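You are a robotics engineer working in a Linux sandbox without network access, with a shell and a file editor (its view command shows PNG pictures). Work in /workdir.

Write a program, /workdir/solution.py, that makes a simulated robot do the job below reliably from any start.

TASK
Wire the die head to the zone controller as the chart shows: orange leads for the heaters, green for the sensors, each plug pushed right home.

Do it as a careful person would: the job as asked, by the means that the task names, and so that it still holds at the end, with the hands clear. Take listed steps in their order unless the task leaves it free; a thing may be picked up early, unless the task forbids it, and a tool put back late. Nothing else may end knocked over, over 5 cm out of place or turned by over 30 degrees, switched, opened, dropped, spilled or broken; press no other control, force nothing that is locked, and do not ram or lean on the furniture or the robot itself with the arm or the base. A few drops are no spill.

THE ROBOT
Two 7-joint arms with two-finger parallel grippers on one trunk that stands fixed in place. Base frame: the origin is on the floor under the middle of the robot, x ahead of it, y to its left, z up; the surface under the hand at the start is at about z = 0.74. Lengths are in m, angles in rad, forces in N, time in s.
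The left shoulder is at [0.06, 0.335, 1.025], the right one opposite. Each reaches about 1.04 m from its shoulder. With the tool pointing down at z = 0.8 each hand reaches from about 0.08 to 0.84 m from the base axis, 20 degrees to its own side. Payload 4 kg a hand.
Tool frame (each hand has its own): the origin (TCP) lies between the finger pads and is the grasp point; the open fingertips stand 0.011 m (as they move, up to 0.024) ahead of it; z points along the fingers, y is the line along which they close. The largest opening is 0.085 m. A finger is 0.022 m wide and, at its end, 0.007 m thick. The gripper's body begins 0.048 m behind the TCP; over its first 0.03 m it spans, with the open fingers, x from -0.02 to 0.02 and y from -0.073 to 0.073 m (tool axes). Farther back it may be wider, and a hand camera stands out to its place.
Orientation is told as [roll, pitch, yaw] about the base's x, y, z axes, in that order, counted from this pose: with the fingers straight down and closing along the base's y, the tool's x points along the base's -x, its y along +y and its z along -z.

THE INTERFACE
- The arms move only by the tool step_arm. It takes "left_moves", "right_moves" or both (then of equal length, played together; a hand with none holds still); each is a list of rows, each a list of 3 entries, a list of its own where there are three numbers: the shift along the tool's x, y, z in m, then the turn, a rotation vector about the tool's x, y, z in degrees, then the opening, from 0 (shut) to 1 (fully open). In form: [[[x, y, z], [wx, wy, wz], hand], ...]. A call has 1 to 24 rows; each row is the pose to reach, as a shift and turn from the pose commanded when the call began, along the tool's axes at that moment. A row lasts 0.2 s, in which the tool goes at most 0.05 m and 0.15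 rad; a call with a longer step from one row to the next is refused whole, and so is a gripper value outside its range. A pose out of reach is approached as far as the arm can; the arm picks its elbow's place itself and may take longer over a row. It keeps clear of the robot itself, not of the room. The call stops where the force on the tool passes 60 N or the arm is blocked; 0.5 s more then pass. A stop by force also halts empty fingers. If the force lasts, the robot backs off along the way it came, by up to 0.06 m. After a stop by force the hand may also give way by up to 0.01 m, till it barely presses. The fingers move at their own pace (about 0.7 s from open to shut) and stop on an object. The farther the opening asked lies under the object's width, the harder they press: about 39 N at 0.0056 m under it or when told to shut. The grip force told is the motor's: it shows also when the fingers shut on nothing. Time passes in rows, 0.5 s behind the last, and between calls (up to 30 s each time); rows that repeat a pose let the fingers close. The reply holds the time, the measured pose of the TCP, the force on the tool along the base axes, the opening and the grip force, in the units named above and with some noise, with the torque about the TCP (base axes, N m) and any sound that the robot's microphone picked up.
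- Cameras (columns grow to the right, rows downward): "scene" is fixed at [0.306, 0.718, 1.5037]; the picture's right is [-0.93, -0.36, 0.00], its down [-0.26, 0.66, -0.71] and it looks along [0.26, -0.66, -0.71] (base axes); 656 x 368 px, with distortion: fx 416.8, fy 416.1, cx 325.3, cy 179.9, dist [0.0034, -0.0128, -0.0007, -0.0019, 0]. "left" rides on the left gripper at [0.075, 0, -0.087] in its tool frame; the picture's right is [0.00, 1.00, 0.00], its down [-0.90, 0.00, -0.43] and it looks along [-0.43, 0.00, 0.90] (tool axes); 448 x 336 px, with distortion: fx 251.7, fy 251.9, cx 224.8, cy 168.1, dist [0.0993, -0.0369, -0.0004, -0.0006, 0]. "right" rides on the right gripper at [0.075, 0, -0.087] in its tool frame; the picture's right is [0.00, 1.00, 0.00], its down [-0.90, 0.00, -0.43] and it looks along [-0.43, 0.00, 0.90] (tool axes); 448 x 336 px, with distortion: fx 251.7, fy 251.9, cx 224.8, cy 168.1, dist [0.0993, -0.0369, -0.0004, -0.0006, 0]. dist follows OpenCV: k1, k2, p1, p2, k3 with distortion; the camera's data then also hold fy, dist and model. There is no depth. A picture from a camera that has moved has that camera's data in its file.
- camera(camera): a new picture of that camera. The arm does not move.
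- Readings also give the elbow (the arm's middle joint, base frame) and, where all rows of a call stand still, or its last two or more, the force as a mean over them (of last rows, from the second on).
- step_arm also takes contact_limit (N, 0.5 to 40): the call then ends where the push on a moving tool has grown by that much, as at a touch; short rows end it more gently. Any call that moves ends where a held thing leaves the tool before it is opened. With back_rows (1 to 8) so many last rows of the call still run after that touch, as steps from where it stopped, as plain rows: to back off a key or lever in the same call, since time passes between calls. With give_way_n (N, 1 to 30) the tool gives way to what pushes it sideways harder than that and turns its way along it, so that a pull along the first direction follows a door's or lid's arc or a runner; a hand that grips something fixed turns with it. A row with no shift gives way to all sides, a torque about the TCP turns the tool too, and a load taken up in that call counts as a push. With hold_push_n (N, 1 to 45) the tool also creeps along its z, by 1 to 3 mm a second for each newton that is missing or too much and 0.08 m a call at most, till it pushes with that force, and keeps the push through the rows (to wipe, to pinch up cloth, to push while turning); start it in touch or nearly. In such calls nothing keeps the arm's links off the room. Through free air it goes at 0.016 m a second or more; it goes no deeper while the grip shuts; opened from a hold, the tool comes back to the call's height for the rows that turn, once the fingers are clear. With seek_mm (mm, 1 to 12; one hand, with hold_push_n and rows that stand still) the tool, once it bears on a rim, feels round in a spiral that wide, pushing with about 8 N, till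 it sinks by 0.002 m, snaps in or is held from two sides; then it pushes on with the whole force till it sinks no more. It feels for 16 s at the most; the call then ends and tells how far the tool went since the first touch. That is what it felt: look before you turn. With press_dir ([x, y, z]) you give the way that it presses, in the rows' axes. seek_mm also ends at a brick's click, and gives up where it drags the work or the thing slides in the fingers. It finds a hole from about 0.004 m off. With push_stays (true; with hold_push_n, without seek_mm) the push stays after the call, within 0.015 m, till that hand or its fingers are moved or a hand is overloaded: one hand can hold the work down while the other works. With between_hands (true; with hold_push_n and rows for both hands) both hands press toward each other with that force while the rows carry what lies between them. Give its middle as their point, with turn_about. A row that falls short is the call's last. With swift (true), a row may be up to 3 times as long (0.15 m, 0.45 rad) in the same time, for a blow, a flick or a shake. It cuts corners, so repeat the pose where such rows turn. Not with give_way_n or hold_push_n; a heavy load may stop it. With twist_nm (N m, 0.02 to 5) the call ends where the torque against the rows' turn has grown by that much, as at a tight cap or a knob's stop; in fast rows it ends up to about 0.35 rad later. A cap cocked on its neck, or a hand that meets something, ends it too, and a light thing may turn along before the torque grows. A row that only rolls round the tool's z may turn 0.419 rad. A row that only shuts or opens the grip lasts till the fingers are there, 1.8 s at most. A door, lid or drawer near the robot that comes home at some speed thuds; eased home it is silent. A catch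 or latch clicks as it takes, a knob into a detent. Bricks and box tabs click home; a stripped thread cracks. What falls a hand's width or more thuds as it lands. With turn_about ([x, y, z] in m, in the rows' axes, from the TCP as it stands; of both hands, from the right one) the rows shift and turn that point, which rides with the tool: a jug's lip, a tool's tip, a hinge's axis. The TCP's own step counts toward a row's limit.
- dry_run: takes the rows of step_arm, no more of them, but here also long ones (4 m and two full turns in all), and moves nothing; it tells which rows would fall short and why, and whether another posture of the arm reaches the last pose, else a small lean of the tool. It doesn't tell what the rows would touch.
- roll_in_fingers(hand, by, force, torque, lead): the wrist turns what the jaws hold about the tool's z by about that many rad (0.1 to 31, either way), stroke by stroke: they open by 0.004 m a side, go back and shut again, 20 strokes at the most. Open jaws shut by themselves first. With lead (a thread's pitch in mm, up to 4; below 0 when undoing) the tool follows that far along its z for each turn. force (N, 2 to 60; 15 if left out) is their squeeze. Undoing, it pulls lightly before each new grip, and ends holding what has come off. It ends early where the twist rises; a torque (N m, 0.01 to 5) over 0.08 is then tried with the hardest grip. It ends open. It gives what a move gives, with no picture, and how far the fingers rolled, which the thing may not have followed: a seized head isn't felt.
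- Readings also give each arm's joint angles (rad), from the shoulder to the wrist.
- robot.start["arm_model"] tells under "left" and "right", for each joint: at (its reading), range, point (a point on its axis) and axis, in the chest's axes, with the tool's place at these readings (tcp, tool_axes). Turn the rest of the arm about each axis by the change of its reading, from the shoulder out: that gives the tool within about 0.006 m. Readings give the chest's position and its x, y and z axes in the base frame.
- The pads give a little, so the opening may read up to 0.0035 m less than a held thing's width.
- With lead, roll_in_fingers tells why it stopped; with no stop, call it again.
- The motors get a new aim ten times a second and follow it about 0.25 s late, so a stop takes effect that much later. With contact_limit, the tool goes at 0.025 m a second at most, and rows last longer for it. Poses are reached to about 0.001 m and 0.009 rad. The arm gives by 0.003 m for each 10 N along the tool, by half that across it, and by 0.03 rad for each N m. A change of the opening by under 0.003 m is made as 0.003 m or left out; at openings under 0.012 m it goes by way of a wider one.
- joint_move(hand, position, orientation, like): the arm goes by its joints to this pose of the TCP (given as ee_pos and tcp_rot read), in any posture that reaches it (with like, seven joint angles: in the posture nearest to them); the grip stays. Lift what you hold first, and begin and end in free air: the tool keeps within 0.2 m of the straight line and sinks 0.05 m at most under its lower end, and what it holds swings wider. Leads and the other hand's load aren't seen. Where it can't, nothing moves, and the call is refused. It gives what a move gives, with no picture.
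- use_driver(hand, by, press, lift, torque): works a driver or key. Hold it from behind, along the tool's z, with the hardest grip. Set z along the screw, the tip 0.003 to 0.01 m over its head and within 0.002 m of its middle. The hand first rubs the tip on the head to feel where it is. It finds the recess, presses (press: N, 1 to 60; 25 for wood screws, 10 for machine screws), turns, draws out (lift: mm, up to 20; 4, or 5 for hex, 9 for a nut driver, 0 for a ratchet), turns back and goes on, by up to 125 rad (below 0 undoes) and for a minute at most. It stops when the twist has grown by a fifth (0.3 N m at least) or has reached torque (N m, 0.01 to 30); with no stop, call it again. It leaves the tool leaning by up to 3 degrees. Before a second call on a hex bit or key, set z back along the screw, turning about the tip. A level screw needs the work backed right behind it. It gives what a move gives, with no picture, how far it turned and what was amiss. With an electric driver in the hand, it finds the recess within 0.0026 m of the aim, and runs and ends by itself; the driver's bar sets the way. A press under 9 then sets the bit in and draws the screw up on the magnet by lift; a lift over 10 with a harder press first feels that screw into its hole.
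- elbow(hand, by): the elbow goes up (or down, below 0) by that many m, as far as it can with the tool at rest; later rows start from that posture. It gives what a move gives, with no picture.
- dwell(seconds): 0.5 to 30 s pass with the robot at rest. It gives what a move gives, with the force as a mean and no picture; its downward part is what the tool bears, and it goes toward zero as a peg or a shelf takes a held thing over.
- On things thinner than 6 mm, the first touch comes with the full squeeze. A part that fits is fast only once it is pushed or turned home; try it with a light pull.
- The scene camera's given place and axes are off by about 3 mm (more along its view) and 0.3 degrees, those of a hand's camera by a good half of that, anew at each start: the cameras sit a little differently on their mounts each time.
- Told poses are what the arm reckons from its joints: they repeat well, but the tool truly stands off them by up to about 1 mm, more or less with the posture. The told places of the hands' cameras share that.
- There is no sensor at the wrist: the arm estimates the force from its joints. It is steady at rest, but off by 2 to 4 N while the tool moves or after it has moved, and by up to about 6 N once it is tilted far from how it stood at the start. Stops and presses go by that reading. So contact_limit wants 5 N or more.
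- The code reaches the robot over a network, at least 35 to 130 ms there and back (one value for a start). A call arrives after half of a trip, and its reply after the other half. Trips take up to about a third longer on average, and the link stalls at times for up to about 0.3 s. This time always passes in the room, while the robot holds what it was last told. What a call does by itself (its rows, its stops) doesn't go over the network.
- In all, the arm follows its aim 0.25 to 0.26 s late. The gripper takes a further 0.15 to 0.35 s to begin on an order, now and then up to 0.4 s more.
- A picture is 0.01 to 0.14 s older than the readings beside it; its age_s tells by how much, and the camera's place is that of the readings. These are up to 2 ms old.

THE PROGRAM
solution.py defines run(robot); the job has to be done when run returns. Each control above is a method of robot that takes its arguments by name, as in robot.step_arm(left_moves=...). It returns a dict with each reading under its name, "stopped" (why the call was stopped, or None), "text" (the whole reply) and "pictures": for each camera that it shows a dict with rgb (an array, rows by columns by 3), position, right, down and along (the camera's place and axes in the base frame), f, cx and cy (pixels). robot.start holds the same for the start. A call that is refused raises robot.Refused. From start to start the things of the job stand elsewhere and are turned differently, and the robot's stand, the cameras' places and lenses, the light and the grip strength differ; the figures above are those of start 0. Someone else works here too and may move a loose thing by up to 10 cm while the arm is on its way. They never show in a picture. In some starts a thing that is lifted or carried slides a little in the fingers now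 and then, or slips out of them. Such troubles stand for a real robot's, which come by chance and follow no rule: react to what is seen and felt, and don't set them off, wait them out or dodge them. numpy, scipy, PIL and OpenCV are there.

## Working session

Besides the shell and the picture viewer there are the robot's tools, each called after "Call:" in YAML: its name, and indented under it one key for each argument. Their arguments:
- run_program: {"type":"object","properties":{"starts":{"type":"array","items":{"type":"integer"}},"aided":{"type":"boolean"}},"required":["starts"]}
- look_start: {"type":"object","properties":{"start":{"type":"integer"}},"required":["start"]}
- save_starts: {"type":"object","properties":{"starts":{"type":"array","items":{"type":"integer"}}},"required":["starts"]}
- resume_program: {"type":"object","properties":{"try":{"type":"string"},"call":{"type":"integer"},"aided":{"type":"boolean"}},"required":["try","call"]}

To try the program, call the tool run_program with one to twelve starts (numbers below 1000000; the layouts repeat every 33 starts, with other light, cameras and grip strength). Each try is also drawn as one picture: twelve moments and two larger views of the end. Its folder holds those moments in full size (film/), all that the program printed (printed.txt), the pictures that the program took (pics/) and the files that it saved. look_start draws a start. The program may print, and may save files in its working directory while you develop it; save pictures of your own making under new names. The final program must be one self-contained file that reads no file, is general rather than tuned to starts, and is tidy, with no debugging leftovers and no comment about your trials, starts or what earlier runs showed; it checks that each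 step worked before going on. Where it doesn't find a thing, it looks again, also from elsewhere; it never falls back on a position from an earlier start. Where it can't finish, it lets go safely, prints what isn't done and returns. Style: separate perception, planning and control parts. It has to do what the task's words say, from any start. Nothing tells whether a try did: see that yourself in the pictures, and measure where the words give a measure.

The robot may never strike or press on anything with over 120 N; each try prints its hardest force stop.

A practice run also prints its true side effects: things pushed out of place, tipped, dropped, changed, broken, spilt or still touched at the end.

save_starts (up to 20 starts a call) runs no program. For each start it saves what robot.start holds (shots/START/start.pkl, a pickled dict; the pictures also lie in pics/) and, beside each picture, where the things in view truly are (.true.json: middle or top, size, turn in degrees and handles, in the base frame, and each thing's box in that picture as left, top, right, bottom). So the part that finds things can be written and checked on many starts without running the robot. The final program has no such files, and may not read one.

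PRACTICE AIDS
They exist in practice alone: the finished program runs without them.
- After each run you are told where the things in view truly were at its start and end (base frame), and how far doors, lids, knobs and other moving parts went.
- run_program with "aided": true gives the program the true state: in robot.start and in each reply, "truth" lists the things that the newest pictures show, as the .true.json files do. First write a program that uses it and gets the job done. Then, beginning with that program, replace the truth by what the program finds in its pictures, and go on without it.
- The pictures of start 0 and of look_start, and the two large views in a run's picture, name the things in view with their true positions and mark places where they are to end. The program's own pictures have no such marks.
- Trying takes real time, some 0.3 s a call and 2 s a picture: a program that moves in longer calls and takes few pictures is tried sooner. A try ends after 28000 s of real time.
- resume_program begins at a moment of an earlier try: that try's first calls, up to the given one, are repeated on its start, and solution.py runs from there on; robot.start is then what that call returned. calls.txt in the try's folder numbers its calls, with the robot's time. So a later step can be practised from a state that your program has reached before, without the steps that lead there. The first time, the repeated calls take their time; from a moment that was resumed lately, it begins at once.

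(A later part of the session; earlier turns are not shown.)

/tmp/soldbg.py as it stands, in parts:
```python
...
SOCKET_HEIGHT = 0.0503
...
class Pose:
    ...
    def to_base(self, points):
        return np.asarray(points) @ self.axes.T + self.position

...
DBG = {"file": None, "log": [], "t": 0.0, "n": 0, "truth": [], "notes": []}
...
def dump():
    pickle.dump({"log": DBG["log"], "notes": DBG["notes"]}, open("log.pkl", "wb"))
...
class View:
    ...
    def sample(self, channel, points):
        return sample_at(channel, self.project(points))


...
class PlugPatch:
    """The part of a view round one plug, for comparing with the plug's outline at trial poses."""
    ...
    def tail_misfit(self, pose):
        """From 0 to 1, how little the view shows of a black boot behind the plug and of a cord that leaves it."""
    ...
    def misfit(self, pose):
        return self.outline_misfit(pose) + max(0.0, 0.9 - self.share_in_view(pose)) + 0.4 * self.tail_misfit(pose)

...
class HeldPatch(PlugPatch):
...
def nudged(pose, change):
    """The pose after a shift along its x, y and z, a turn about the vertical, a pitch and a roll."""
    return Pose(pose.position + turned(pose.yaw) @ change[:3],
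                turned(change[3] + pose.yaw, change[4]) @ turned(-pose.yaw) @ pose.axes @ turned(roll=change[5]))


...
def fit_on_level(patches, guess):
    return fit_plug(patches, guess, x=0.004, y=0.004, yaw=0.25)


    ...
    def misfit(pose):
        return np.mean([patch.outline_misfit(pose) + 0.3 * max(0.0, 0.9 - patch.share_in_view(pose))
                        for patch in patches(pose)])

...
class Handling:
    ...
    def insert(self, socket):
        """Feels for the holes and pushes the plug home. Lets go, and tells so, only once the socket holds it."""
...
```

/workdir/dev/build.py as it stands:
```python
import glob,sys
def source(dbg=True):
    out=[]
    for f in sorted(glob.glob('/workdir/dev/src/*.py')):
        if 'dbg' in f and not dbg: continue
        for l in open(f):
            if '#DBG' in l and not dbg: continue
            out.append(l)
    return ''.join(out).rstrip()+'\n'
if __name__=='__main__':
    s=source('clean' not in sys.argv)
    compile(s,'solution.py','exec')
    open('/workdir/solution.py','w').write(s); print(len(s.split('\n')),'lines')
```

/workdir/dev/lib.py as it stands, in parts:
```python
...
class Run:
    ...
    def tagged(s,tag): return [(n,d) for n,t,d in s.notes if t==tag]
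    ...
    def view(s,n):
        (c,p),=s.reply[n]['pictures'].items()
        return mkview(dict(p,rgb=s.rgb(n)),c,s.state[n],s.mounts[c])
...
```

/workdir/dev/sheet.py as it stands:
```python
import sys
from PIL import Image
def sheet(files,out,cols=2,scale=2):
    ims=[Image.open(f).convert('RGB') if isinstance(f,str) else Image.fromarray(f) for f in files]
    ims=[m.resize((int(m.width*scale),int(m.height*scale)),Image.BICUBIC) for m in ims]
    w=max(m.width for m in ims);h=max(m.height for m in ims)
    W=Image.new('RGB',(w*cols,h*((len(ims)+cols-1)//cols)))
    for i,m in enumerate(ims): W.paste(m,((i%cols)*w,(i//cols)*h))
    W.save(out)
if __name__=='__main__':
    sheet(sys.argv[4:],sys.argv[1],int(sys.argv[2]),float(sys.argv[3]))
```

```bash
cd /workdir; cat /tmp/c.py; python3 /tmp/c.py 011_start13 44 53 577 622; grep "#5[6-9][0-9]\]\|#60[0-9]\]" runs/011_start13/dbg.txt | grep "held\|touch\|SEEK\|~" | cut -c1-200
```

```text
import sys; sys.path.insert(0,'/workdir/dev')
from lib import *
r=Run(sys.argv[1]); A=list(map(int,sys.argv[2:]))
for a,b in zip(A[::2],A[1::2]):
  print('--')
  for n,name,kw,e in r.log:
    if a<=n<=b:
        if name!='step_arm': print(n,name); continue
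        h='left' if 'left_moves' in kw else 'right'; m=kw[h+'_moves']
        p=r.state[n-1]; t0=tool_of(p,h); want=t0.times(Pose(np.array(m[-1][0]),Rotation.from_rotvec(m[-1][1],degrees=True).as_matrix())); t1=tool_of(e,h)
        print(n,'%.1f'%e['t'],h[0],len(m),{k:v for k,v in kw.items() if 'moves' not in k and k!='press_dir'},np.round(t1.position,4),'err',np.round((t1.position-want.position)*1000,1),'%.3f'%t1.angle(want),'F',e[h+'_force'],'w',e[h+'_width'],e.get('heard') or '',(e['stopped'] or '')[:50], e[h+'_joint angles'] if t1.angle(want)>0.02 else '')
--
44 77.5 l 6 {'contact_limit': 12.0} [0.6297 0.0073 0.8098] err [-0.   0.7  0.2] 0.007 F [-0.5, 0.5, 0.4] w 0.0176   
45 78.5 l 2 {} [0.6296 0.0061 0.8097] err [-0.1 -0.5  0.1] 0.004 F [0.5, 0.3, -0.7] w 0.0176   
46 80.7 l 11 {'contact_limit': 7.0} [0.6396 0.0046 0.809 ] err [-8.1 -1.9 -0.6] 0.005 F [1.6, -0.1, -2.9] w 0.0176  stopped in row 8 (left hand): the force on the too 
47 81.5 l 1 {} [0.64   0.0046 0.8091] err [-3.1  0.2  0.6] 0.006 F [-3.6, 0.3, -1.3] w 0.0176   
48 82.3 l 1 {} [0.6412 0.0045 0.8093] err [-2.3 -0.   0.4] 0.014 F [-6.9, 0.5, 0.8] w 0.0176   
49 83.1 l 1 {} [0.6421 0.0045 0.8092] err [-2.4 -0.1 -0.4] 0.005 F [-12.0, 1.6, 2.3] w 0.0176   
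50 83.9 l 1 {} [0.6469 0.0046 0.809 ] err [ 1.5 -0.2 -0.9] 0.003 F [-9.7, 0.6, 0.8] w 0.0176 snap  
51 84.7 l 1 {} [0.6471 0.0045 0.8092] err [-3.3 -0.1 -0.2] 0.005 F [-16.1, 2.4, 3.4] w 0.0176   
52 85.5 l 1 {} [0.6471 0.0044 0.8091] err [-1.7 -0.6 -1.1] 0.005 F [-17.1, 0.7, 2.2] w 0.0176   
53 86.3 l 1 {} [0.6472 0.0044 0.8092] err [-1.2 -0.1 -0.6] 0.008 F [-19.4, 2.4, 1.4] w 0.0176   
--
577 825.4 l 10 {'contact_limit': 7.0} [0.6249 0.3259 0.8101] err [-12.8  -0.9  -0.6] 0.007 F [-1.9, 1.1, -0.5] w 0.018  stopped in row 6 (left hand): the force on the too 
578 828.4 l 12 {} [0.6    0.327  0.8808] err [0.1 1.1 0.7] 0.008 F [0.1, -0.6, -1.2] w 0.018   
579 camera
580 830.3 l 4 {} [0.6144 0.3264 0.8305] err [ 0.4 -0.4 -0.8] 0.003 F [-1.8, 0.7, 0.7] w 0.018   
581 831.9 l 5 {'contact_limit': 12.0} [0.6183 0.3267 0.8119] err [ 0.3 -0.1  0.6] 0.008 F [-1.4, 0.5, 0.1] w 0.018   
582 832.9 l 2 {} [0.6179 0.3272 0.811 ] err [-0.1  0.4 -0.3] 0.005 F [-0.8, 1.2, 0.9] w 0.018   
583 835.1 l 11 {'contact_limit': 7.0} [0.625  0.3265 0.8107] err [-11.   -0.3  -0.6] 0.009 F [-1.5, 1.1, -1.4] w 0.018  stopped in row 8 (left hand): the force on the too 
584 840.4 l 8 {'hold_push_n': 12.0, 'seek_mm': 5} [0.6332 0.3235 0.8111] err [ 8.2 -3.   0.4] 0.021 F [-2.0, 0.5, -2.3] w 0.018  stopped in row 8 (left hand): it sank and bears ag [-0.208, 0.712, -0.326, 1.962, -1.297, -0.22, -1.777]
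585 841.2 l 1 {} [0.6326 0.3239 0.81  ] err [-3.6  0.4 -0. ] 0.005 F [-8.1, 1.1, 1.9] w 0.018   
586 842.1 l 1 {} [0.633  0.3237 0.8089] err [-3.  -0.1 -1.3] 0.009 F [-14.7, 2.6, 3.2] w 0.018   
587 842.9 l 1 {} [0.6332 0.3239 0.8087] err [-2.6 -0.2 -0.7] 0.008 F [-17.9, 1.8, 2.8] w 0.018   
588 843.6 l 1 {} [0.6333 0.3238 0.8085] err [-1.3 -0.2 -0.6] 0.006 F [-20.6, 0.4, 2.8] w 0.018   
589 848.8 l 23 {} [0.6341 0.3241 0.8076] err [ 0.8  0.3 -0.9] 0.001 F [-18.6, 1.2, 0.3] w 0.018   
590 849.6 l 1 {} [0.6349 0.3242 0.8073] err [-2.4  0.  -0.1] 0.006 F [-24.6, 1.2, 4.1] w 0.018   
591 850.4 l 1 {} [0.6349 0.3241 0.8073] err [-0.9 -0.  -0.8] 0.003 F [-24.3, 1.6, 2.6] w 0.018   
592 851.2 l 1 {} [0.6351 0.324  0.8073] err [-0.8 -0.2 -0.4] 0.006 F [-24.3, 1.7, 2.1] w 0.018   
593 852.0 l 1 {} [0.6366 0.3243 0.8071] err [ 0.6  0.1 -0.5] 0.007 F [-24.8, 2.2, 2.0] w 0.018   
594 852.8 l 1 {} [0.6368 0.3243 0.8071] err [-0.5 -0.2 -0.2] 0.003 F [-24.7, 2.2, 0.2] w 0.018   
595 853.6 l 1 {} [0.6382 0.3243 0.8073] err [ 0.5 -0.2  0.4] 0.006 F [-24.4, 0.9, 0.6] w 0.018   
596 854.4 l 1 {} [0.6383 0.3242 0.8072] err [-0.8 -0.   0. ] 0.009 F [-25.2, 1.4, 1.3] w 0.018   
597 859.6 l 23 {} [0.6398 0.3245 0.8069] err [ 1.5  0.3 -0.3] 0.004 F [-23.0, 1.8, 0.9] w 0.018   
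598 860.4 l 1 {} [0.6408 0.3242 0.807 ] err [-2.6 -0.5  0. ] 0.006 F [-26.6, 0.7, 0.5] w 0.018   
599 862.0 l 5 {} [0.6408 0.3242 0.8071] err [15.3  0.6  5.4] 0.031 F [-0.4, 0.6, 0.2] w 0.018   [-0.255, 0.745, -0.391, 1.957, -1.171, -0.267, -1.874]
600 864.8 l 11 {} [0.6162 0.3243 0.8772] err [0.4 0.1 0.1] 0.002 F [-1.7, 0.7, -1.4] w 0.0176   
601 camera
602 866.3 l 3 {} [0.6198 0.3271 0.8319] err [-0.6  0.3 -0.9] 0.005 F [-2.1, -1.1, 0.4] w 0.0176   
603 867.9 l 5 {'contact_limit': 12.0} [0.6246 0.3264 0.8129] err [ 0.2 -0.4  0.1] 0.004 F [-0.2, 0.5, -0.6] w 0.0176   
604 870.3 l 10 {'contact_limit': 7.0} [0.6356 0.327  0.8124] err [-6.8  0.2 -0.4] 0.006 F [-1.7, -0.4, -0.3] w 0.0176  stopped in row 9 (left hand): the force on the too 
605 876.9 l 8 {'hold_push_n': 12.0, 'seek_mm': 10} [0.6433 0.3242 0.8113] err [ 7.7 -2.8 -1.1] 0.031 F [-1.7, -1.0, -1.7] w 0.0176  stopped in row 8 (left hand): it sank and bears ag [-0.318, 0.777, -0.525, 1.798, -2.019, -0.414, -0.991]
606 877.7 l 1 {} [0.6431 0.3246 0.8107] err [-3.2  0.5 -0.1] 0.008 F [-8.4, 0.5, 2.2] w 0.0176   
607 878.5 l 1 {} [0.6439 0.3243 0.8109] err [-2.6 -0.2 -0.4] 0.012 F [-13.5, 0.3, 1.9] w 0.0176   
608 879.4 l 1 {} [0.6449 0.3243 0.8104] err [-1.9 -0.  -1. ] 0.005 F [-15.3, 1.4, 1.9] w 0.0176   
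609 880.2 l 1 {} [0.6451 0.3243 0.8106] err [-2.2 -0.2 -0.5] 0.004 F [-20.2, 0.8, 2.5] w 0.0176   
610 885.4 l 23 {} [0.6451 0.3242 0.8105] err [ 0.  -0.1 -0.1] 0.002 F [-20.3, 0.8, 2.5] w 0.0176   
611 886.2 l 1 {} [0.6452 0.3242 0.8106] err [-2.2 -0.1 -0.6] 0.010 F [-24.0, 0.3, 3.3] w 0.0176   
612 887.0 l 1 {} [0.6451 0.3243 0.8105] err [-0.8  0.1 -1. ] 0.007 F [-25.0, 0.2, 2.5] w 0.0176   
613 892.2 l 23 {} [0.6451 0.3244 0.8104] err [ 0.   0.1 -0.1] 0.005 F [-24.3, 0.6, 2.5] w 0.0176   
614 893.0 l 1 {} [0.6451 0.3243 0.8104] err [-3.5 -0.1 -0.8] 0.002 F [-29.9, 0.9, 4.2] w 0.0176   
615 893.8 l 1 {} [0.6452 0.3243 0.8105] err [-1.6 -0.1 -1.1] 0.006 F [-33.2, 0.4, 3.3] w 0.0176   
616 899.0 l 23 {} [0.6452 0.3243 0.8105] err [0. 0. 0.] 0.002 F [-33.1, 0.0, 3.9] w 0.0176   
617 900.6 l 5 {} [0.6451 0.3243 0.8105] err [18.   0.2  5.4] 0.036 F [-1.0, 1.4, 1.1] w 0.0176   [-0.309, 0.77, -0.494, 1.813, -1.991, -0.363, -1.026]
618 901.8 l 1 {} [0.6452 0.3243 0.8106] err [0.1 0.  0.1] 0.000 F [0.0, 0.8, 1.4] w 0.0296   
619 903.4 l 5 {} [0.6068 0.3266 0.8245] err [-0.2 -0.2 -0.5] 0.007 F [-0.2, -0.8, -0.6] w 0.0296   
620 904.6 l 1 {} [0.607  0.3266 0.8246] err [0.2 0.  0.1] 0.000 F [-0.2, -0.7, -0.5] w 0.0108   
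621 906.2 l 5 {'contact_limit': 9.0} [0.6143 0.3265 0.8075] err [-1.2 -0.3  0.5] 0.004 F [-4.5, 0.7, 1.8] w 0.0108   
622 907.0 l 1 {} [0.6148 0.3263 0.8073] err [-3.  -0.6 -0.8] 0.009 F [-10.9, 0.3, 4.0] w 0.0108   
[808 #567] held [0.5 0.9 0. ] pitch -1.2 0.01 truth-est [-0.8 -1.  -1.3] yaw 1 tilt 90
[819 #573] held [-1.   1.5 -0. ] pitch -0.9 0.01 truth-est [-0.7 -1.4 -2.3] yaw 1 tilt 90
[825 #577]   ~ step_arm stopped in row 6 (left hand): the force on the tool changed by as much as was asked; the commanded pose now lies on the row's line, as far along as the tool got None
[825 #577] touch [12.9 -0.8 -0.6] [-1.  0.  0.]
[828 #579] held [ 0.7  1.4 -0. ] pitch 1.1 0.01 truth-est [-3.1 -0.4 -1.1] yaw 1 tilt 90
[835 #583]   ~ step_arm stopped in row 8 (left hand): the force on the tool changed by as much as was asked; the commanded pose now lies on the row's line, as far along as the tool got None
[835 #583] touch [11.2 -0.3 -0.7] [-1. -0. -2.]
[840 #584]   ~ step_arm stopped in row 8 (left hand): it sank and bears again, or is held from two sides; the commanded pose is now the measured one None
[840 #584] SEEK 5 [ 3.4 -3.1 -0.7] 0
[865 #601] held [-3.9  1.7 -0. ] pitch 7.0 0.02 truth-est [-6.9 -1.   1.3] yaw 1 tilt 94
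[870 #604]   ~ step_arm stopped in row 9 (left hand): the force on the tool changed by as much as was asked; the commanded pose now lies on the row's line, as far along as the tool got None
[870 #604] touch [ 6.7  0.2 -0.4] [-2. -1.  0.]
[877 #605]   ~ step_arm stopped in row 8 (left hand): it sank and bears again, or is held from two sides; the commanded pose is now the measured one None
[877 #605] SEEK 10 [-0.4 -2.3 -1.8] 0
```

```bash
cd /workdir; cat > /tmp/off.py <<'EOF'
import sys,re; sys.path.insert(0,'/workdir/dev')
import numpy as np
for run in sys.argv[1:]:
    out=[]; cur=None
    for l in open(f'/workdir/runs/{run}/dbg.txt'):
        m=re.search(r'== plug \d+ (\w).*-> (\d+) (\w)\w+ lean (\d+)',l)
        if m: cur=m.groups(); at=None; seek=''
        f=lambda s: np.array(list(map(float,re.search(s+r'[^\[]*\[([^\]]*)\]',l).group(1).split())))
        if '] touch' in l: at=f('touch'); seek=''; t0=at
        if '] SEEK' in l: at=f('SEEK'); seek='S'
        if '] pushed' in l: ok=l.strip().endswith(' 1')
        if ' eased' in l and at is not None and cur:
            e=f('eased'); out.append((cur[2],int(cur[1]),'%s%s%-2s%s %4.1f %4.1f %4.1f%s'%(cur[2],cur[0],cur[1],seek or ' ',at[0]-e[0],at[1]+e[1],at[2]+e[2],' ' if ok else '!'))); at=None
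    print(run)
    for h in 'lr': print('  ',' | '.join(o[2] for o in sorted(out) if o[0]==h))
EOF
python3 /tmp/off.py 011_start2 011_start4 011_start6 011_start7 011_start13 010_start2 010_start4 010_start13; cat dev/src/20_panels.py | sed -n 60,125p
```

```text
011_start2
   lh0   -0.2 -0.1 -0.3  | ls1 S  0.8  0.3 -0.1  | lh2    0.3  0.2 -0.4  | ls3    0.0  0.6 -0.4  | lh4   -0.3  0.7 -0.4  | lh6 S  3.2  1.3  2.4 
   rs5 S  2.5 -0.5  1.3  | rs7 S  0.0 -0.1 -0.8  | rh8    0.3 -0.3 -0.3  | rs9   -0.1 -0.2 -0.2  | rh10  -1.2 -0.4 -0.7  | rs11S  2.6 -0.4  1.5 
011_start4
   lh0   -0.7 -1.4 -0.5  | ls1 S  0.8 -1.4 -0.9  | lh2 S  1.9 -2.0  0.7  | lh4    1.3 -1.4 -0.8  | ls5 S  3.6 -1.2  1.7  | ls7   -0.4 -1.2 -0.3  | lh8   -0.2 -1.4 -0.3  | lh10S  2.7 -1.0  1.2 
   rs3 S  0.4 -1.5 -1.3  | rh6 S  2.1 -1.7  0.9  | rs9 S  0.7 -1.2 -0.8  | rs11S  0.1 -1.7 -1.8 
011_start6
   lh2 S  1.7 -1.8 -0.1  | lh4    0.4 -2.0 -0.4  | lh6   -0.8 -1.9 -0.2  | lh8   -0.5 -1.8 -0.4  | ls9   -0.1 -1.6 -0.3 
   rh0 S -2.5 -2.2 -2.4  | rs1 S -0.8 -2.7 -2.8  | rs3 S -0.3 -2.0 -1.7  | rs5 S  1.6 -2.4 -0.6  | rs7 S  0.9 -2.3 -0.2  | rh10S  0.2 -2.4 -0.1  | rs11S  3.4 -2.1  2.0 
011_start7
   lh0    0.8  0.0 -0.4  | ls1 S  4.0  0.2  1.6  | lh2 S  3.4  0.5  0.8  | ls3    1.0  0.2 -0.7  | lh4   -0.1  0.4  0.5  | lh6    1.3  1.1 -0.6  | lh8 S  2.6  0.9  0.7 
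   rs5 S  0.6 -0.8 -1.3  | rs9    0.2 -0.4 -0.3  | rh10   0.2  0.0  0.1  | rs11   1.1 -0.1 -0.8 
011_start13
   lh0 S -2.2 -2.2 -2.6! | lh0 S -4.2 -2.4 -4.7! | ls1 S  0.6 -1.9 -0.5  | lh2    0.7 -2.1  0.6  | lh4 S  1.3 -2.0 -1.1  | ls5    0.7 -2.2 -1.3  | lh6    0.5 -2.0 -0.3  | lh8 S  0.3 -1.4  0.0 
   rs3 S -0.3 -1.7 -0.9  | rs7 S  0.3 -1.6 -0.9  | rs9 S  0.5 -1.4 -0.4  | rh10   0.1 -1.4 -0.1  | rs11   0.7 -1.4 -0.7 
010_start2
   
   
010_start4
   
   
010_start13
   
   
        panels.append(Panel(Pose(grid[cell], turned(best_yaw[cell]))))
        best[np.abs(ys - grid[cell][1]) < 0.9 * BOX_SIZE[1]] = 0
    return sorted(panels, key=lambda panel: -panel.pose.position[1])


def find_socket(view, socket, kind):
    """The pixel at the middle of a socket that lies near the given pose, or None where it isn't in full view."""
    step = 0.0004
    ticks = np.arange(-75, 76) * step
    grid = plane_grid(socket.position, socket.axes[:, 1], socket.axes[:, 2], ticks, ticks)
    brightness = np.log(view.sample(view.rgb[..., 0 if kind is HEATER else 1], grid) + 6.0).astype(np.float32)
    colour = colour_share(view.sample(view.warmth, grid), kind)
    across, upward = np.meshgrid(ticks[45:-45], ticks[45:-45])
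    off_hole = np.min([np.hypot(across - pin, upward) for pin in kind.pins], axis=0) - kind.pin_radius
    pattern = np.clip(off_hole / 0.0012, 0, 1).astype(np.float32)
    likeness = cv2.matchTemplate(brightness, pattern, cv2.TM_CCOEFF_NORMED)
    surround = cv2.matchTemplate(colour.astype(np.float32), pattern / pattern.sum(), cv2.TM_CCORR)
    likeness[surround < 0.75] = 0
    row, column = np.unravel_index(likeness[1:-1, 1:-1].argmax(), np.array(likeness.shape) - 2) + np.ones(2, int)
    if likeness[row - 1:row + 2, column - 1:column + 2].min() < 0.4:
        return None
    place = (grid[row + 30, column + 30]
             + step * peak_offset(*likeness[row, column - 1:column + 2]) * socket.axes[:, 1]
             + step * peak_offset(*likeness[row - 1:row + 2, column]) * socket.axes[:, 2])
    return view.project(place) if view.sees(grid[row:row + 61:10, column:column + 61:10]).all() else None


def calibrate(views, panels):
    """Fits the panels' poses and the hand cameras' mounting errors to the sockets seen in all views.

    Moves the panels, corrects the views and returns the mounting errors by hand, or None if too little is seen.
    """
    scale = np.r_[np.full(3, 0.0018), np.full(3, 0.0035)]

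    def unpack(values):
        for number, panel in enumerate(panels):
            panel.pose = Pose(np.r_[values[3 * number:3 * number + 2], values[6]], turned(values[3 * number + 2]))
        mounts = dict(zip(HANDS, values[7:].reshape(2, 6) * scale))
        for view in views:
            view.correct(mounts[view.hand])
        return mounts

    def misses(values, sightings):
        unpack(values)
        places = {panel: panel.pose.to_base([[0, socket_offset(index), 0] for index in range(SOCKET_COUNT)])
                  for panel in panels}
        errors = [(view.project(places[panel][index]) - pixel) / 0.4 for view, panel, index, pixel in sightings]
        return np.r_[np.ravel(errors), values[7:], (values[6] - ROUGH_TABLE_Z - SOCKET_HEIGHT) / 0.002]

    values = np.r_[np.ravel([[*panel.pose.position[:2], panel.pose.yaw] for panel in panels]),
                   panels[0].pose.position[2], np.zeros(12)]
    for loss in ("soft_l1", "cauchy", "cauchy"):
        sightings = [(view, panel, index, pixel) for view in views for panel in panels for index in range(SOCKET_COUNT)
                     if view.sees(panel.socket(index).position)
                     and (pixel := find_socket(view, panel.socket(index), socket_kind(index))) is not None]
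        if min(sum(sighting[1] is panel for sighting in sightings) for panel in panels) < 5:
            return None
        fit = least_squares(misses, values, args=(sightings,), loss=loss, f_scale=2.0, x_scale="jac")
        values = fit.x
    debug("calib", len(sightings), np.sqrt(np.mean(fit.fun[:-13] ** 2)) * 0.4, np.abs(fit.fun[:-13]).max() * 0.4, values[:7], (values[7:].reshape(2, 6) * scale * 1000).round(1).tolist())  #DBG
    return unpack(values) if np.median(np.abs(fit.fun[:-13])) < 2.5 else None
```

```bash
cd /workdir; python3 /tmp/c.py 011_start6 175 199 | cut -c1-220; grep "#1[6-9][0-9]\]\|#2[0-2][0-9]\]" runs/011_start6/dbg.txt | grep "held" | cut -c1-200; python3 /tmp/mos.py 011_start6 30,74,115,156,238,322
```

```text
--
175 291.0 r 11 {'contact_limit': 7.0} [0.5311 0.1814 0.8145] err [-13.    0.4  -0.2] 0.010 F [-0.6, -0.3, 0.7] w 0.0248  stopped in row 7 (right hand): the force on the to 
176 293.9 r 12 {} [0.506  0.1795 0.8834] err [-0.1 -2.  -1.1] 0.008 F [0.8, -2.8, -3.2] w 0.0248   
177 camera
178 295.4 r 3 {} [0.521  0.1828 0.8379] err [-0.3  1.8  1.5] 0.003 F [-1.8, 0.0, -2.0] w 0.0248   
179 297.1 r 6 {'contact_limit': 12.0} [0.5256 0.1812 0.8163] err [ 0.3  0.2 -0.1] 0.006 F [0.4, 0.3, -1.2] w 0.0248   
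180 299.0 r 10 {'contact_limit': 7.0} [0.5307 0.1814 0.8161] err [-12.6   0.4  -0.3] 0.006 F [0.1, 0.2, -2.0] w 0.0248  stopped in row 7 (right hand): the force on the to 
181 305.8 r 8 {'hold_push_n': 12.0, 'seek_mm': 5} [0.5404 0.1783 0.8145] err [ 9.7 -3.1 -1.6] 0.077 F [-1.4, -1.9, 0.3] w 0.0248  stopped in row 8 (right hand): it sank and bears a [0.634, 1.187, -0.742, 0.789, -2.321, -
182 306.6 r 1 {} [0.5386 0.1787 0.8127] err [-3.8  0.7 -1.9] 0.016 F [-6.2, -2.8, -1.0] w 0.0248   
183 307.4 r 1 {} [0.5383 0.1788 0.8125] err [-3.5  0.8 -0.2] 0.006 F [-10.9, -3.8, 0.5] w 0.0248   
184 308.1 r 1 {} [0.5383 0.1788 0.8125] err [-3.4  1.  -0.4] 0.005 F [-15.7, -4.8, 1.8] w 0.0248   
185 308.9 r 1 {} [0.5384 0.1788 0.8125] err [-1.8  1.3 -0.7] 0.007 F [-16.2, -3.4, 0.3] w 0.0248   
186 309.6 r 1 {} [0.5383 0.1788 0.8124] err [-1.7  0.9 -0.4] 0.005 F [-18.5, -2.7, -0.9] w 0.0248   
187 310.4 r 1 {} [0.5382 0.1787 0.8124] err [-0.9  0.7 -0.1] 0.004 F [-17.9, -1.2, -1.4] w 0.0248   
188 311.1 r 1 {} [0.5383 0.1787 0.8124] err [-1.   0.3  0.1] 0.003 F [-19.5, -2.5, -0.9] w 0.0248   
189 316.3 r 23 {} [0.5384 0.179  0.8126] err [0.1 0.3 0.2] 0.006 F [-19.3, -0.8, -1.2] w 0.0248   
190 317.0 r 1 {} [0.5384 0.1789 0.8127] err [-2.5  0.2  0.1] 0.004 F [-22.3, -1.6, -0.5] w 0.0248   
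191 317.8 r 1 {} [0.5385 0.179  0.8127] err [-1.2  0.6 -0.2] 0.005 F [-23.7, -2.7, 0.0] w 0.0248   
192 322.9 r 23 {} [0.5385 0.179  0.8126] err [ 0.   0.  -0.1] 0.004 F [-23.9, -0.9, -0.3] w 0.0248   
193 323.7 r 1 {} [0.5387 0.179  0.8128] err [-3.3  0.3 -0. ] 0.005 F [-28.6, -3.3, 1.3] w 0.0248   
194 324.4 r 1 {} [0.5387 0.1789 0.8128] err [-1.9  0.9 -0.6] 0.007 F [-29.0, -3.5, 0.3] w 0.0248   
195 325.2 r 1 {} [0.5388 0.1789 0.8128] err [-1.6  1.  -0.3] 0.007 F [-28.3, -1.7, 0.8] w 0.0248   
196 325.9 r 1 {} [0.5388 0.1789 0.8128] err [-2.   0.5 -0.5] 0.007 F [-28.8, -2.1, 0.0] w 0.0248   
197 326.7 r 1 {} [0.5387 0.1789 0.8127] err [-1.9  0.6 -0.4] 0.003 F [-28.4, -2.6, 0.0] w 0.0248   
198 327.9 r 1 {} [0.5389 0.1788 0.813 ] err [-1.9  0.6  0. ] 0.010 F [-0.8, -1.3, -0.9] w 0.0248  stopped in row 1 (right hand): the arm was blocked 
199 330.9 r 12 {} [0.5142 0.178  0.8826] err [ 0.3 -0.9 -0.4] 0.003 F [-1.0, -1.9, -4.2] w 0.0253   
[269 #166] held [ 0.4  2.4 -0. ] pitch -2.8 0.03 truth-est [ 0.8 -2.2  0.6] yaw -1 tilt 90
[286 #172] held [-1.   2.2  0. ] pitch -1.0 0.04 truth-est [ 0.9 -1.5  0.6] yaw 0 tilt 90
[294 #177] held [-0.7  1.8  0. ] pitch 2.9 0.02 truth-est [-0.4 -2.   2.2] yaw 0 tilt 94
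[306 #181]   ~ step_arm stopped in row 8 (right hand): it sank and bears again, or is held from two sides; the commanded pose is now the measured one None
[331 #200] held [-0.7  1.9 -0. ] pitch 1.4 0.02 truth-est [ 0.5 -1.7  2. ] yaw 0 tilt 93
[342 #204]   ~ step_arm stopped in row 8 (right hand): it sank and bears again, or is held from two sides; the commanded pose is now the measured one None
```

View /workdir/v/a.png

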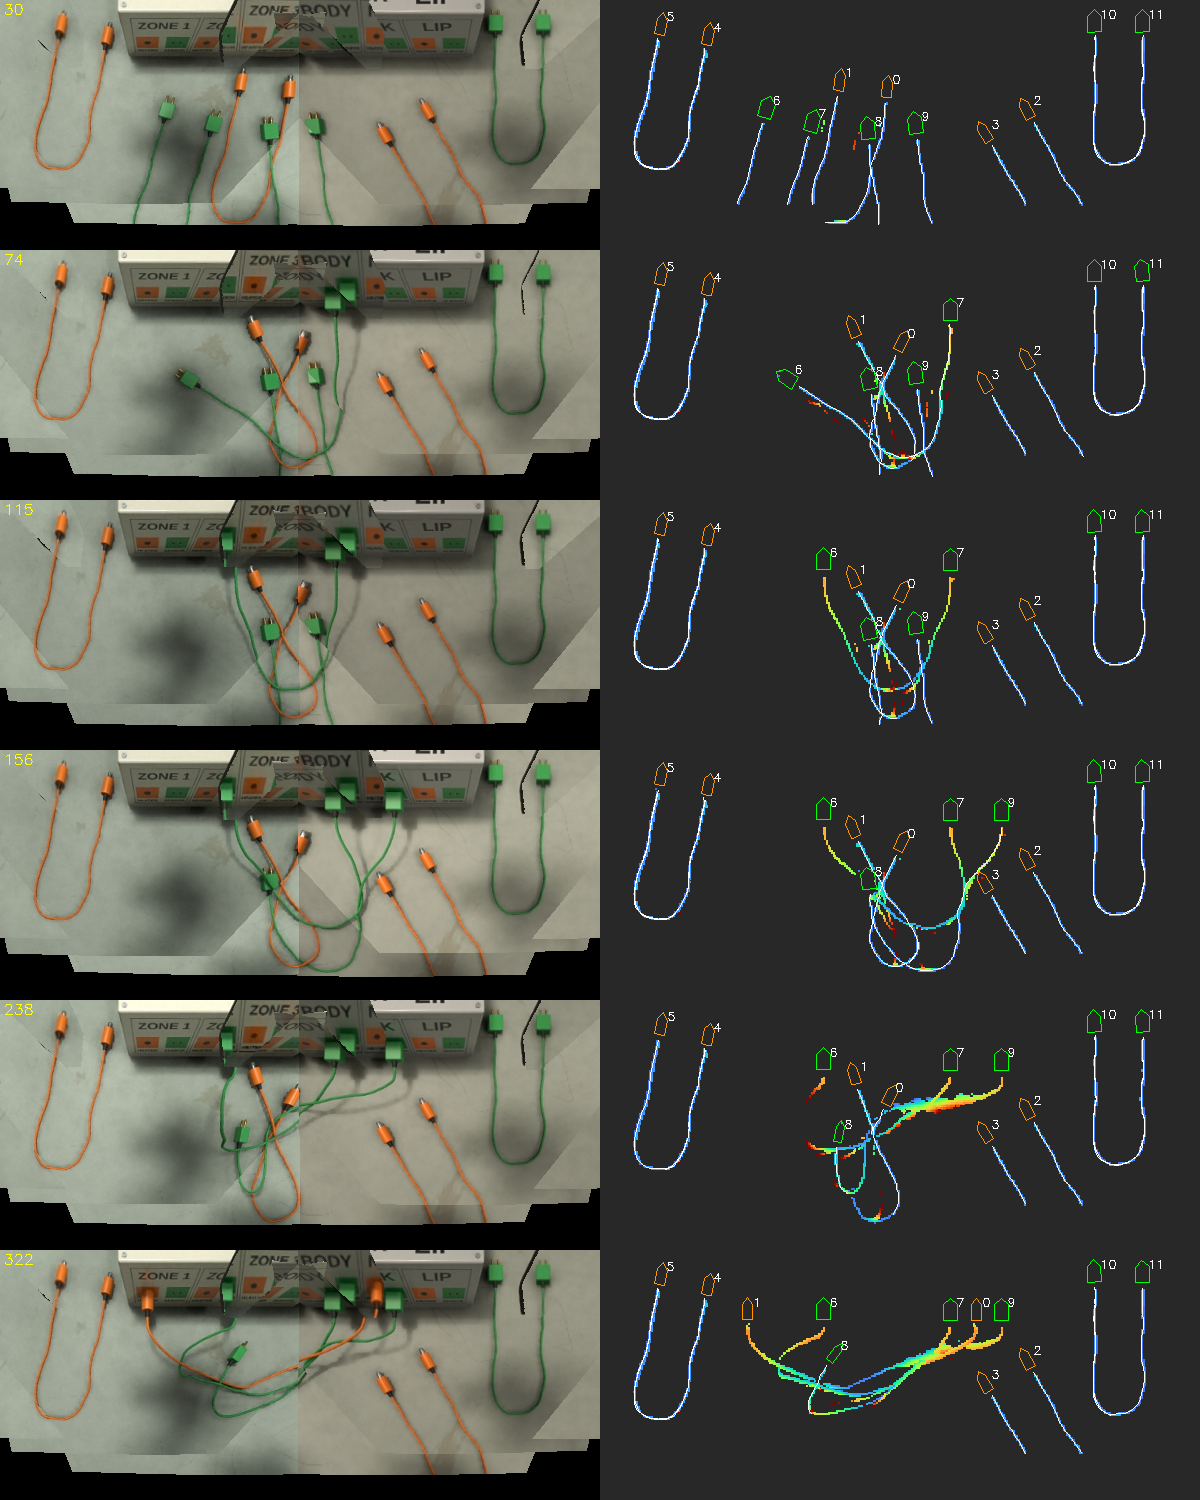

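```bash
cd /workdir; cat > /tmp/q.py <<'EOF'
import sys; sys.path.insert(0,'/workdir/dev')
from lib import *
R=Run('011_start6')
for n,d in R.tagged('move'):
    if 320<n<400: print(n,d[1],np.round(d[4].axes[:,2],2),np.round(d[4].axes[:,0],2), np.round(d[4].position,3))
EOF
python3 /tmp/q.py; python3 /tmp/c.py 011_start13 208 215 225 231 275 281 | cut -c1-200; python3 /tmp/z.py 011_start13 211:all 227:all 243:all 259:all 275:all 011_start6 325:all 353:all 379:all 417:all
```

```text
323 right [ 0.21 -0.65 -0.74] [-0.98 -0.14 -0.16] [0.482 0.022 0.776]
351 left [ 0.21  0.64 -0.74] [-0.98  0.14 -0.16] [0.482 0.032 0.776]
377 right [ 0.21 -0.65 -0.74] [-0.98 -0.14 -0.16] [0.342 0.112 0.776]
--
208 camera
209 dry_run
210 285.2 l 14 {} [0.5946 0.0178 0.8554] err [ 0.4  0.2 -0.9] 0.007 F [-0.3, 0.7, -1.5] w 0.0388   
211 camera
212 286.9 l 5 {} [0.6186 0.0568 0.8047] err [-0.9 -0.6 -0.1] 0.002 F [-0.6, 0.1, 0.0] w 0.0388   
213 288.7 l 6 {'contact_limit': 9.0} [0.6244 0.057  0.7859] err [0.8 0.4 0.6] 0.003 F [0.3, -0.5, 0.3] w 0.0388   
214 291.5 l 11 {'contact_limit': 9.0} [0.6147 0.0183 0.7833] err [ 0.7  5.6 -2. ] 0.010 F [0.3, 7.8, -0.4] w 0.0376   
215 293.5 l 7 {} [0.5759 0.0161 0.9035] err [-1.7 -4.2  1.5] 0.009 F [0.2, 0.5, 0.4] w 0.0388   
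--
225 dry_run
226 306.5 r 13 {} [0.5638 0.0027 0.8436] err [ 0.6  0.5 -0.5] 0.007 F [-0.1, 0.8, -0.3] w 0.0392   
227 camera
228 308.2 r 5 {} [ 0.5927 -0.0498  0.8027] err [-0.6 -0.5  0.3] 0.004 F [-1.9, 1.5, -0.8] w 0.0392   
229 310.0 r 6 {'contact_limit': 9.0} [ 0.6044 -0.0513  0.7854] err [ 0.5  0.2 -0.2] 0.006 F [-0.4, -0.9, -1.8] w 0.0392   
230 312.6 r 10 {'contact_limit': 9.0} [ 0.6108 -0.0124  0.7849] err [-1.2 -5.2 -0.7] 0.007 F [-5.1, -7.0, -0.6] w 0.0384   
231 314.6 r 7 {} [ 0.5553 -0.0012  0.8963] err [1.5 4.2 1.1] 0.005 F [-2.5, 2.3, -1.1] w 0.0392   
--
275 camera
276 373.6 r 5 {} [0.596  0.0671 0.802 ] err [-0.1  0.6 -0.4] 0.002 F [-2.1, 1.8, -1.1] w 0.0388   
277 375.3 r 5 {'contact_limit': 9.0} [0.6057 0.0613 0.7864] err [-0.3 -0.7  0.8] 0.002 F [-3.1, 1.8, -2.8] w 0.0388   
278 378.3 r 12 {'contact_limit': 9.0} [0.6104 0.0101 0.7858] err [0.2 2.  0.2] 0.007 F [-2.9, 3.8, -0.4] w 0.0384   
279 379.9 r 5 {'contact_limit': 9.0} [0.6102 0.0062 0.7682] err [-0.  -1.9 -0.4] 0.007 F [-0.7, 0.8, 0.1] w 0.0388   
280 381.3 r 1 {} [0.6102 0.0062 0.7682] err [0. 0. 0.] 0.000 F [-1.1, 0.1, -0.2] w 0.0   
281 382.7 r 1 {} [0.6102 0.0064 0.7683] err [0.  0.2 0.1] 0.001 F [-0.9, 0.8, -0.4] w 0.0388   
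```

View /workdir/v/a.png

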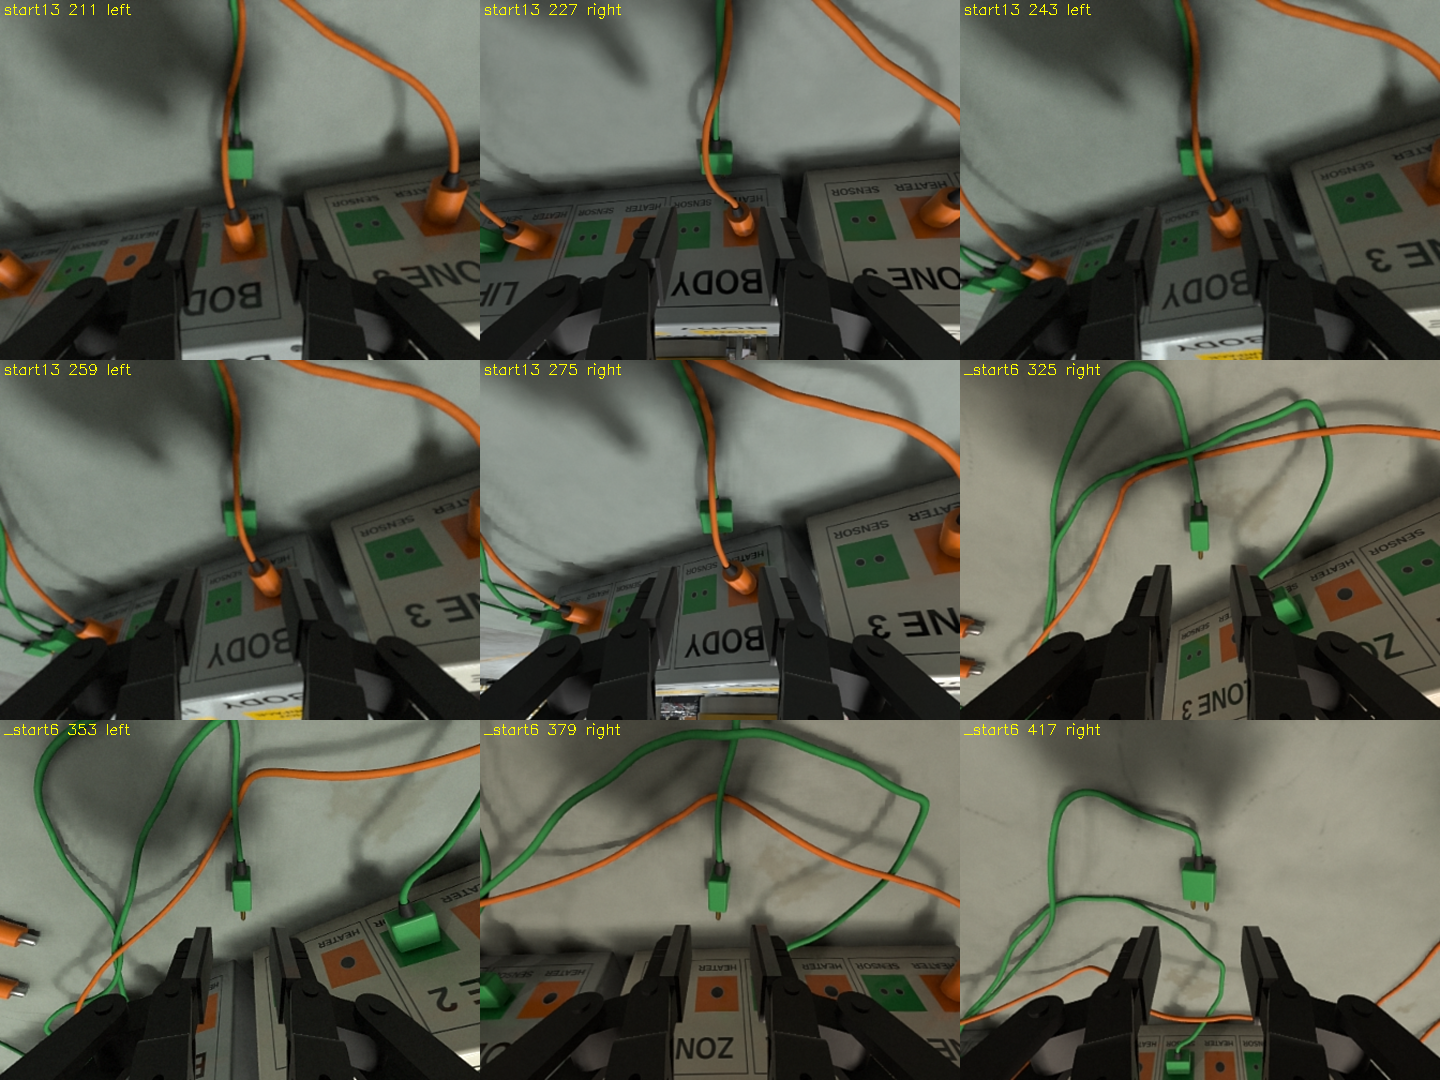

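```bash
cd /workdir; cp -r dev/src dev/src_011; cat runs/01[01]_*/dbg.txt runs/009*/dbg.txt | grep "] held" | sed 's/.*pitch [-0-9.]* //' | awk '{print $1}' | sort -n | uniq -c | tr '\n' ';'; echo; grep "#3[34][0-9]\] held" runs/011_start7/dbg.txt
cat > /tmp/flip.py <<'EOF'
import sys; sys.path.insert(0,'/workdir/dev')
from lib import *
import glob
DBG['file']='off'
def brass(view,kind,pose):
    xs=-(kind.half_length+np.array([0.004,0.006,0.008,0.010]))
    w=[np.clip(view.sample(view.warmth,pose.to_base([[x,y,0] for x in xs])),-0.1,0.4).mean() for y in (-0.0055,0,0.0055)]
    return min(w[0],w[2])-max(w[1],0)
rows=[]
for run in sorted(glob.glob('/workdir/runs/0[01][0189]_start*')):
    name=run.split('/')[-1]
    if name[:3] not in('008','009','010','011'): continue
    try: R=Run(name)
    except Exception as e: continue
    tz=R.panels[0].pose.position[2]-SOCKET_HEIGHT
    for n,(kind,pose) in R.tagged('aim'):
        v=R.view(n); p=PlugPatch(v,kind,pose.position)
        a=fit_on_level([p],pose); b=fit_on_level([p],nudged(a,(0,0,0,np.pi,0,0)))
        rows.append((name,n,kind.name,p.misfit(a),p.misfit(b),p.tail_misfit(a),p.tail_misfit(b),brass(v,kind,a),brass(v,kind,b)))
pickle.dump(rows,open('/tmp/flip.pkl','wb'))
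for k in ('heater','sensor'):
    r=[x for x in rows if x[2]==k]; A=np.array([x[3:] for x in r]); print(k,len(r)); print(np.percentile(A,[2,10,50,90,98],axis=0).round(2))
    for x in sorted(r,key=lambda x:x[4]-x[3])[:12]: print(x[:2],np.round(x[3:],2))
EOF
time python3 /tmp/flip.py
```

```text
      1 [102;      1 [103;      1 [104;      1 [107;      2 [108;      1 [111;      1 [134;      1 [136;      1 [138;      1 [139;      1 [140;      1 [143;      1 [144;      1 [149;      1 [175;      1 [176;      1 [181;      1 [186;      1 [203;      1 [208;      1 [211;      2 [215;      1 [220;      1 [226;      2 [231;      1 [237;      1 [240;      1 [247;      2 [251;      1 [263;      1 [268;      2 [274;      1 [278;      1 [280;      1 [284;      1 [288;      1 [296;      1 [300;      1 [310;      1 [313;      1 [314;      1 [318;      1 [325;      1 [348;      1 [352;      1 [354;      1 [362;      1 [367;      1 [375;      1 [379;      1 [381;      1 [399;      1 [404;      1 [429;      1 [431;      1 [434;      1 [437;      1 [438;      1 [446;      1 [450;      1 [462;      1 [463;      1 [466;      1 [468;      1 [472;      1 [484;      1 [488;      1 [497;      1 [502;      1 [508;      1 [510;      1 [514;      1 [515;      1 [529;      2 [534;      1 [538;      1 [546;      1 [552;      1 [579;      1 [587;      1 [606;      1 [614;      1 [618;      1 [633;      1 [637;      1 [64;      1 [643;      1 [649;      1 [657;      1 [667;      1 [673;      2 [68;      1 [683;      1 [689;      1 [696;      1 [70;      1 [71;      1 [72;      1 [720;      1 [723;      1 [74;      1 [76;      1 [770;      1 [774;      1 [804;      1 [808;      1 [832;      1 [852;      1 [877;      1 [881;      1 [912;      1 [918;      1 [926;      1 [948;      1 [953;      1 [98;     46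 0.01;    111 0.02;     69 0.03;     13 0.04;      5 0.05;      2 0.08;      2 0.12;      1 0.13;      1 0.14;      1 0.15;      1 0.17;
[478 #339] held [3.1 0.1 0. ] pitch -18.8 0.15 truth-est [-4.6  0.3 -0.2] yaw 180 tilt 90
[497 #344] held [ 2.9  0.  -0. ] pitch -19.6 0.17 truth-est [-5.7 -0.6 -0.3] yaw -180 tilt 90
heater 92
[[ 0.04  0.36  0.    0.7  -0.34 -0.33]
 [ 0.05  0.41  0.    0.85 -0.2  -0.14]
 [ 0.05  0.45  0.    0.98 -0.04 -0.1 ]
 [ 0.14  0.49  0.04  1.    0.   -0.04]
 [ 0.23  0.52  0.27  1.    0.12  0.01]]
('009_start19', 487) [ 0.57  0.36  0.86  0.38 -0.26 -0.25]
('010_start2', 708) [ 0.21  0.45  0.05  0.67 -0.34 -0.32]
('011_start7', 378) [ 0.23  0.5   0.27  0.95 -0.36 -0.12]
('010_start2', 107) [ 0.07  0.34  0.01  0.71  0.19 -0.09]
('009_start14', 134) [ 0.13  0.41  0.21  0.89 -0.09 -0.12]
('009_start14', 449) [ 0.26  0.54  0.29  1.   -0.17 -0.2 ]
('009_start19', 461) [ 0.05  0.35  0.    0.75 -0.06 -0.14]
('010_start2', 773) [ 0.12  0.42  0.    0.77 -0.29 -0.21]
('011_start6', 289) [ 0.05  0.36  0.    0.78 -0.07 -0.09]
('010_start2', 727) [ 0.1   0.42  0.    0.78  0.   -0.49]
('011_start4', 351) [ 0.05  0.38  0.    0.81 -0.04 -0.13]
('011_start7', 395) [ 0.17  0.5   0.11  0.94 -0.41 -0.09]
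sensor 134
[[ 0.05  0.25  0.    0.43 -0.46 -0.15]
 [ 0.06  0.38  0.    0.52 -0.1  -0.1 ]
 [ 0.1   0.47  0.    0.97 -0.06  0.09]
 [ 0.45  0.62  0.33  1.   -0.03  0.21]
 [ 0.67  0.91  0.76  1.   -0.02  0.29]]
('011_start7', 678) [ 0.53  0.31  1.    0.5  -0.   -0.1 ]
('011_start13', 275) [ 0.43  0.25  0.96  0.5  -0.5  -0.17]
('011_start13', 243) [ 0.37  0.26  0.85  0.57 -0.47 -0.36]
('011_start7', 333) [ 0.17  0.08  0.22  0.    0.38 -0.06]
('011_start7', 517) [ 0.44  0.38  0.71  0.59 -0.1  -0.  ]
('011_start7', 752) [ 0.44  0.43  0.6   0.57 -0.32 -0.05]
('011_start7', 435) [ 0.68  0.68  0.68  0.69 -0.06 -0.1 ]
('009_start4', 645) [ 0.57  0.63  0.27  0.42 -0.1  -0.1 ]
('011_start7', 476) [ 0.52  0.61  0.5   0.73 -0.09 -0.1 ]
('009_start4', 867) [ 0.56  0.66  0.36  0.62 -0.1  -0.1 ]
('011_start13', 355) [ 0.31  0.42  0.66  0.92 -0.45  0.05]
('009_start4', 879) [ 0.56  0.67  0.37  0.65 -0.1  -0.1 ]
real	0m10.712s
user	0m10.642s
sys	0m0.229s
```

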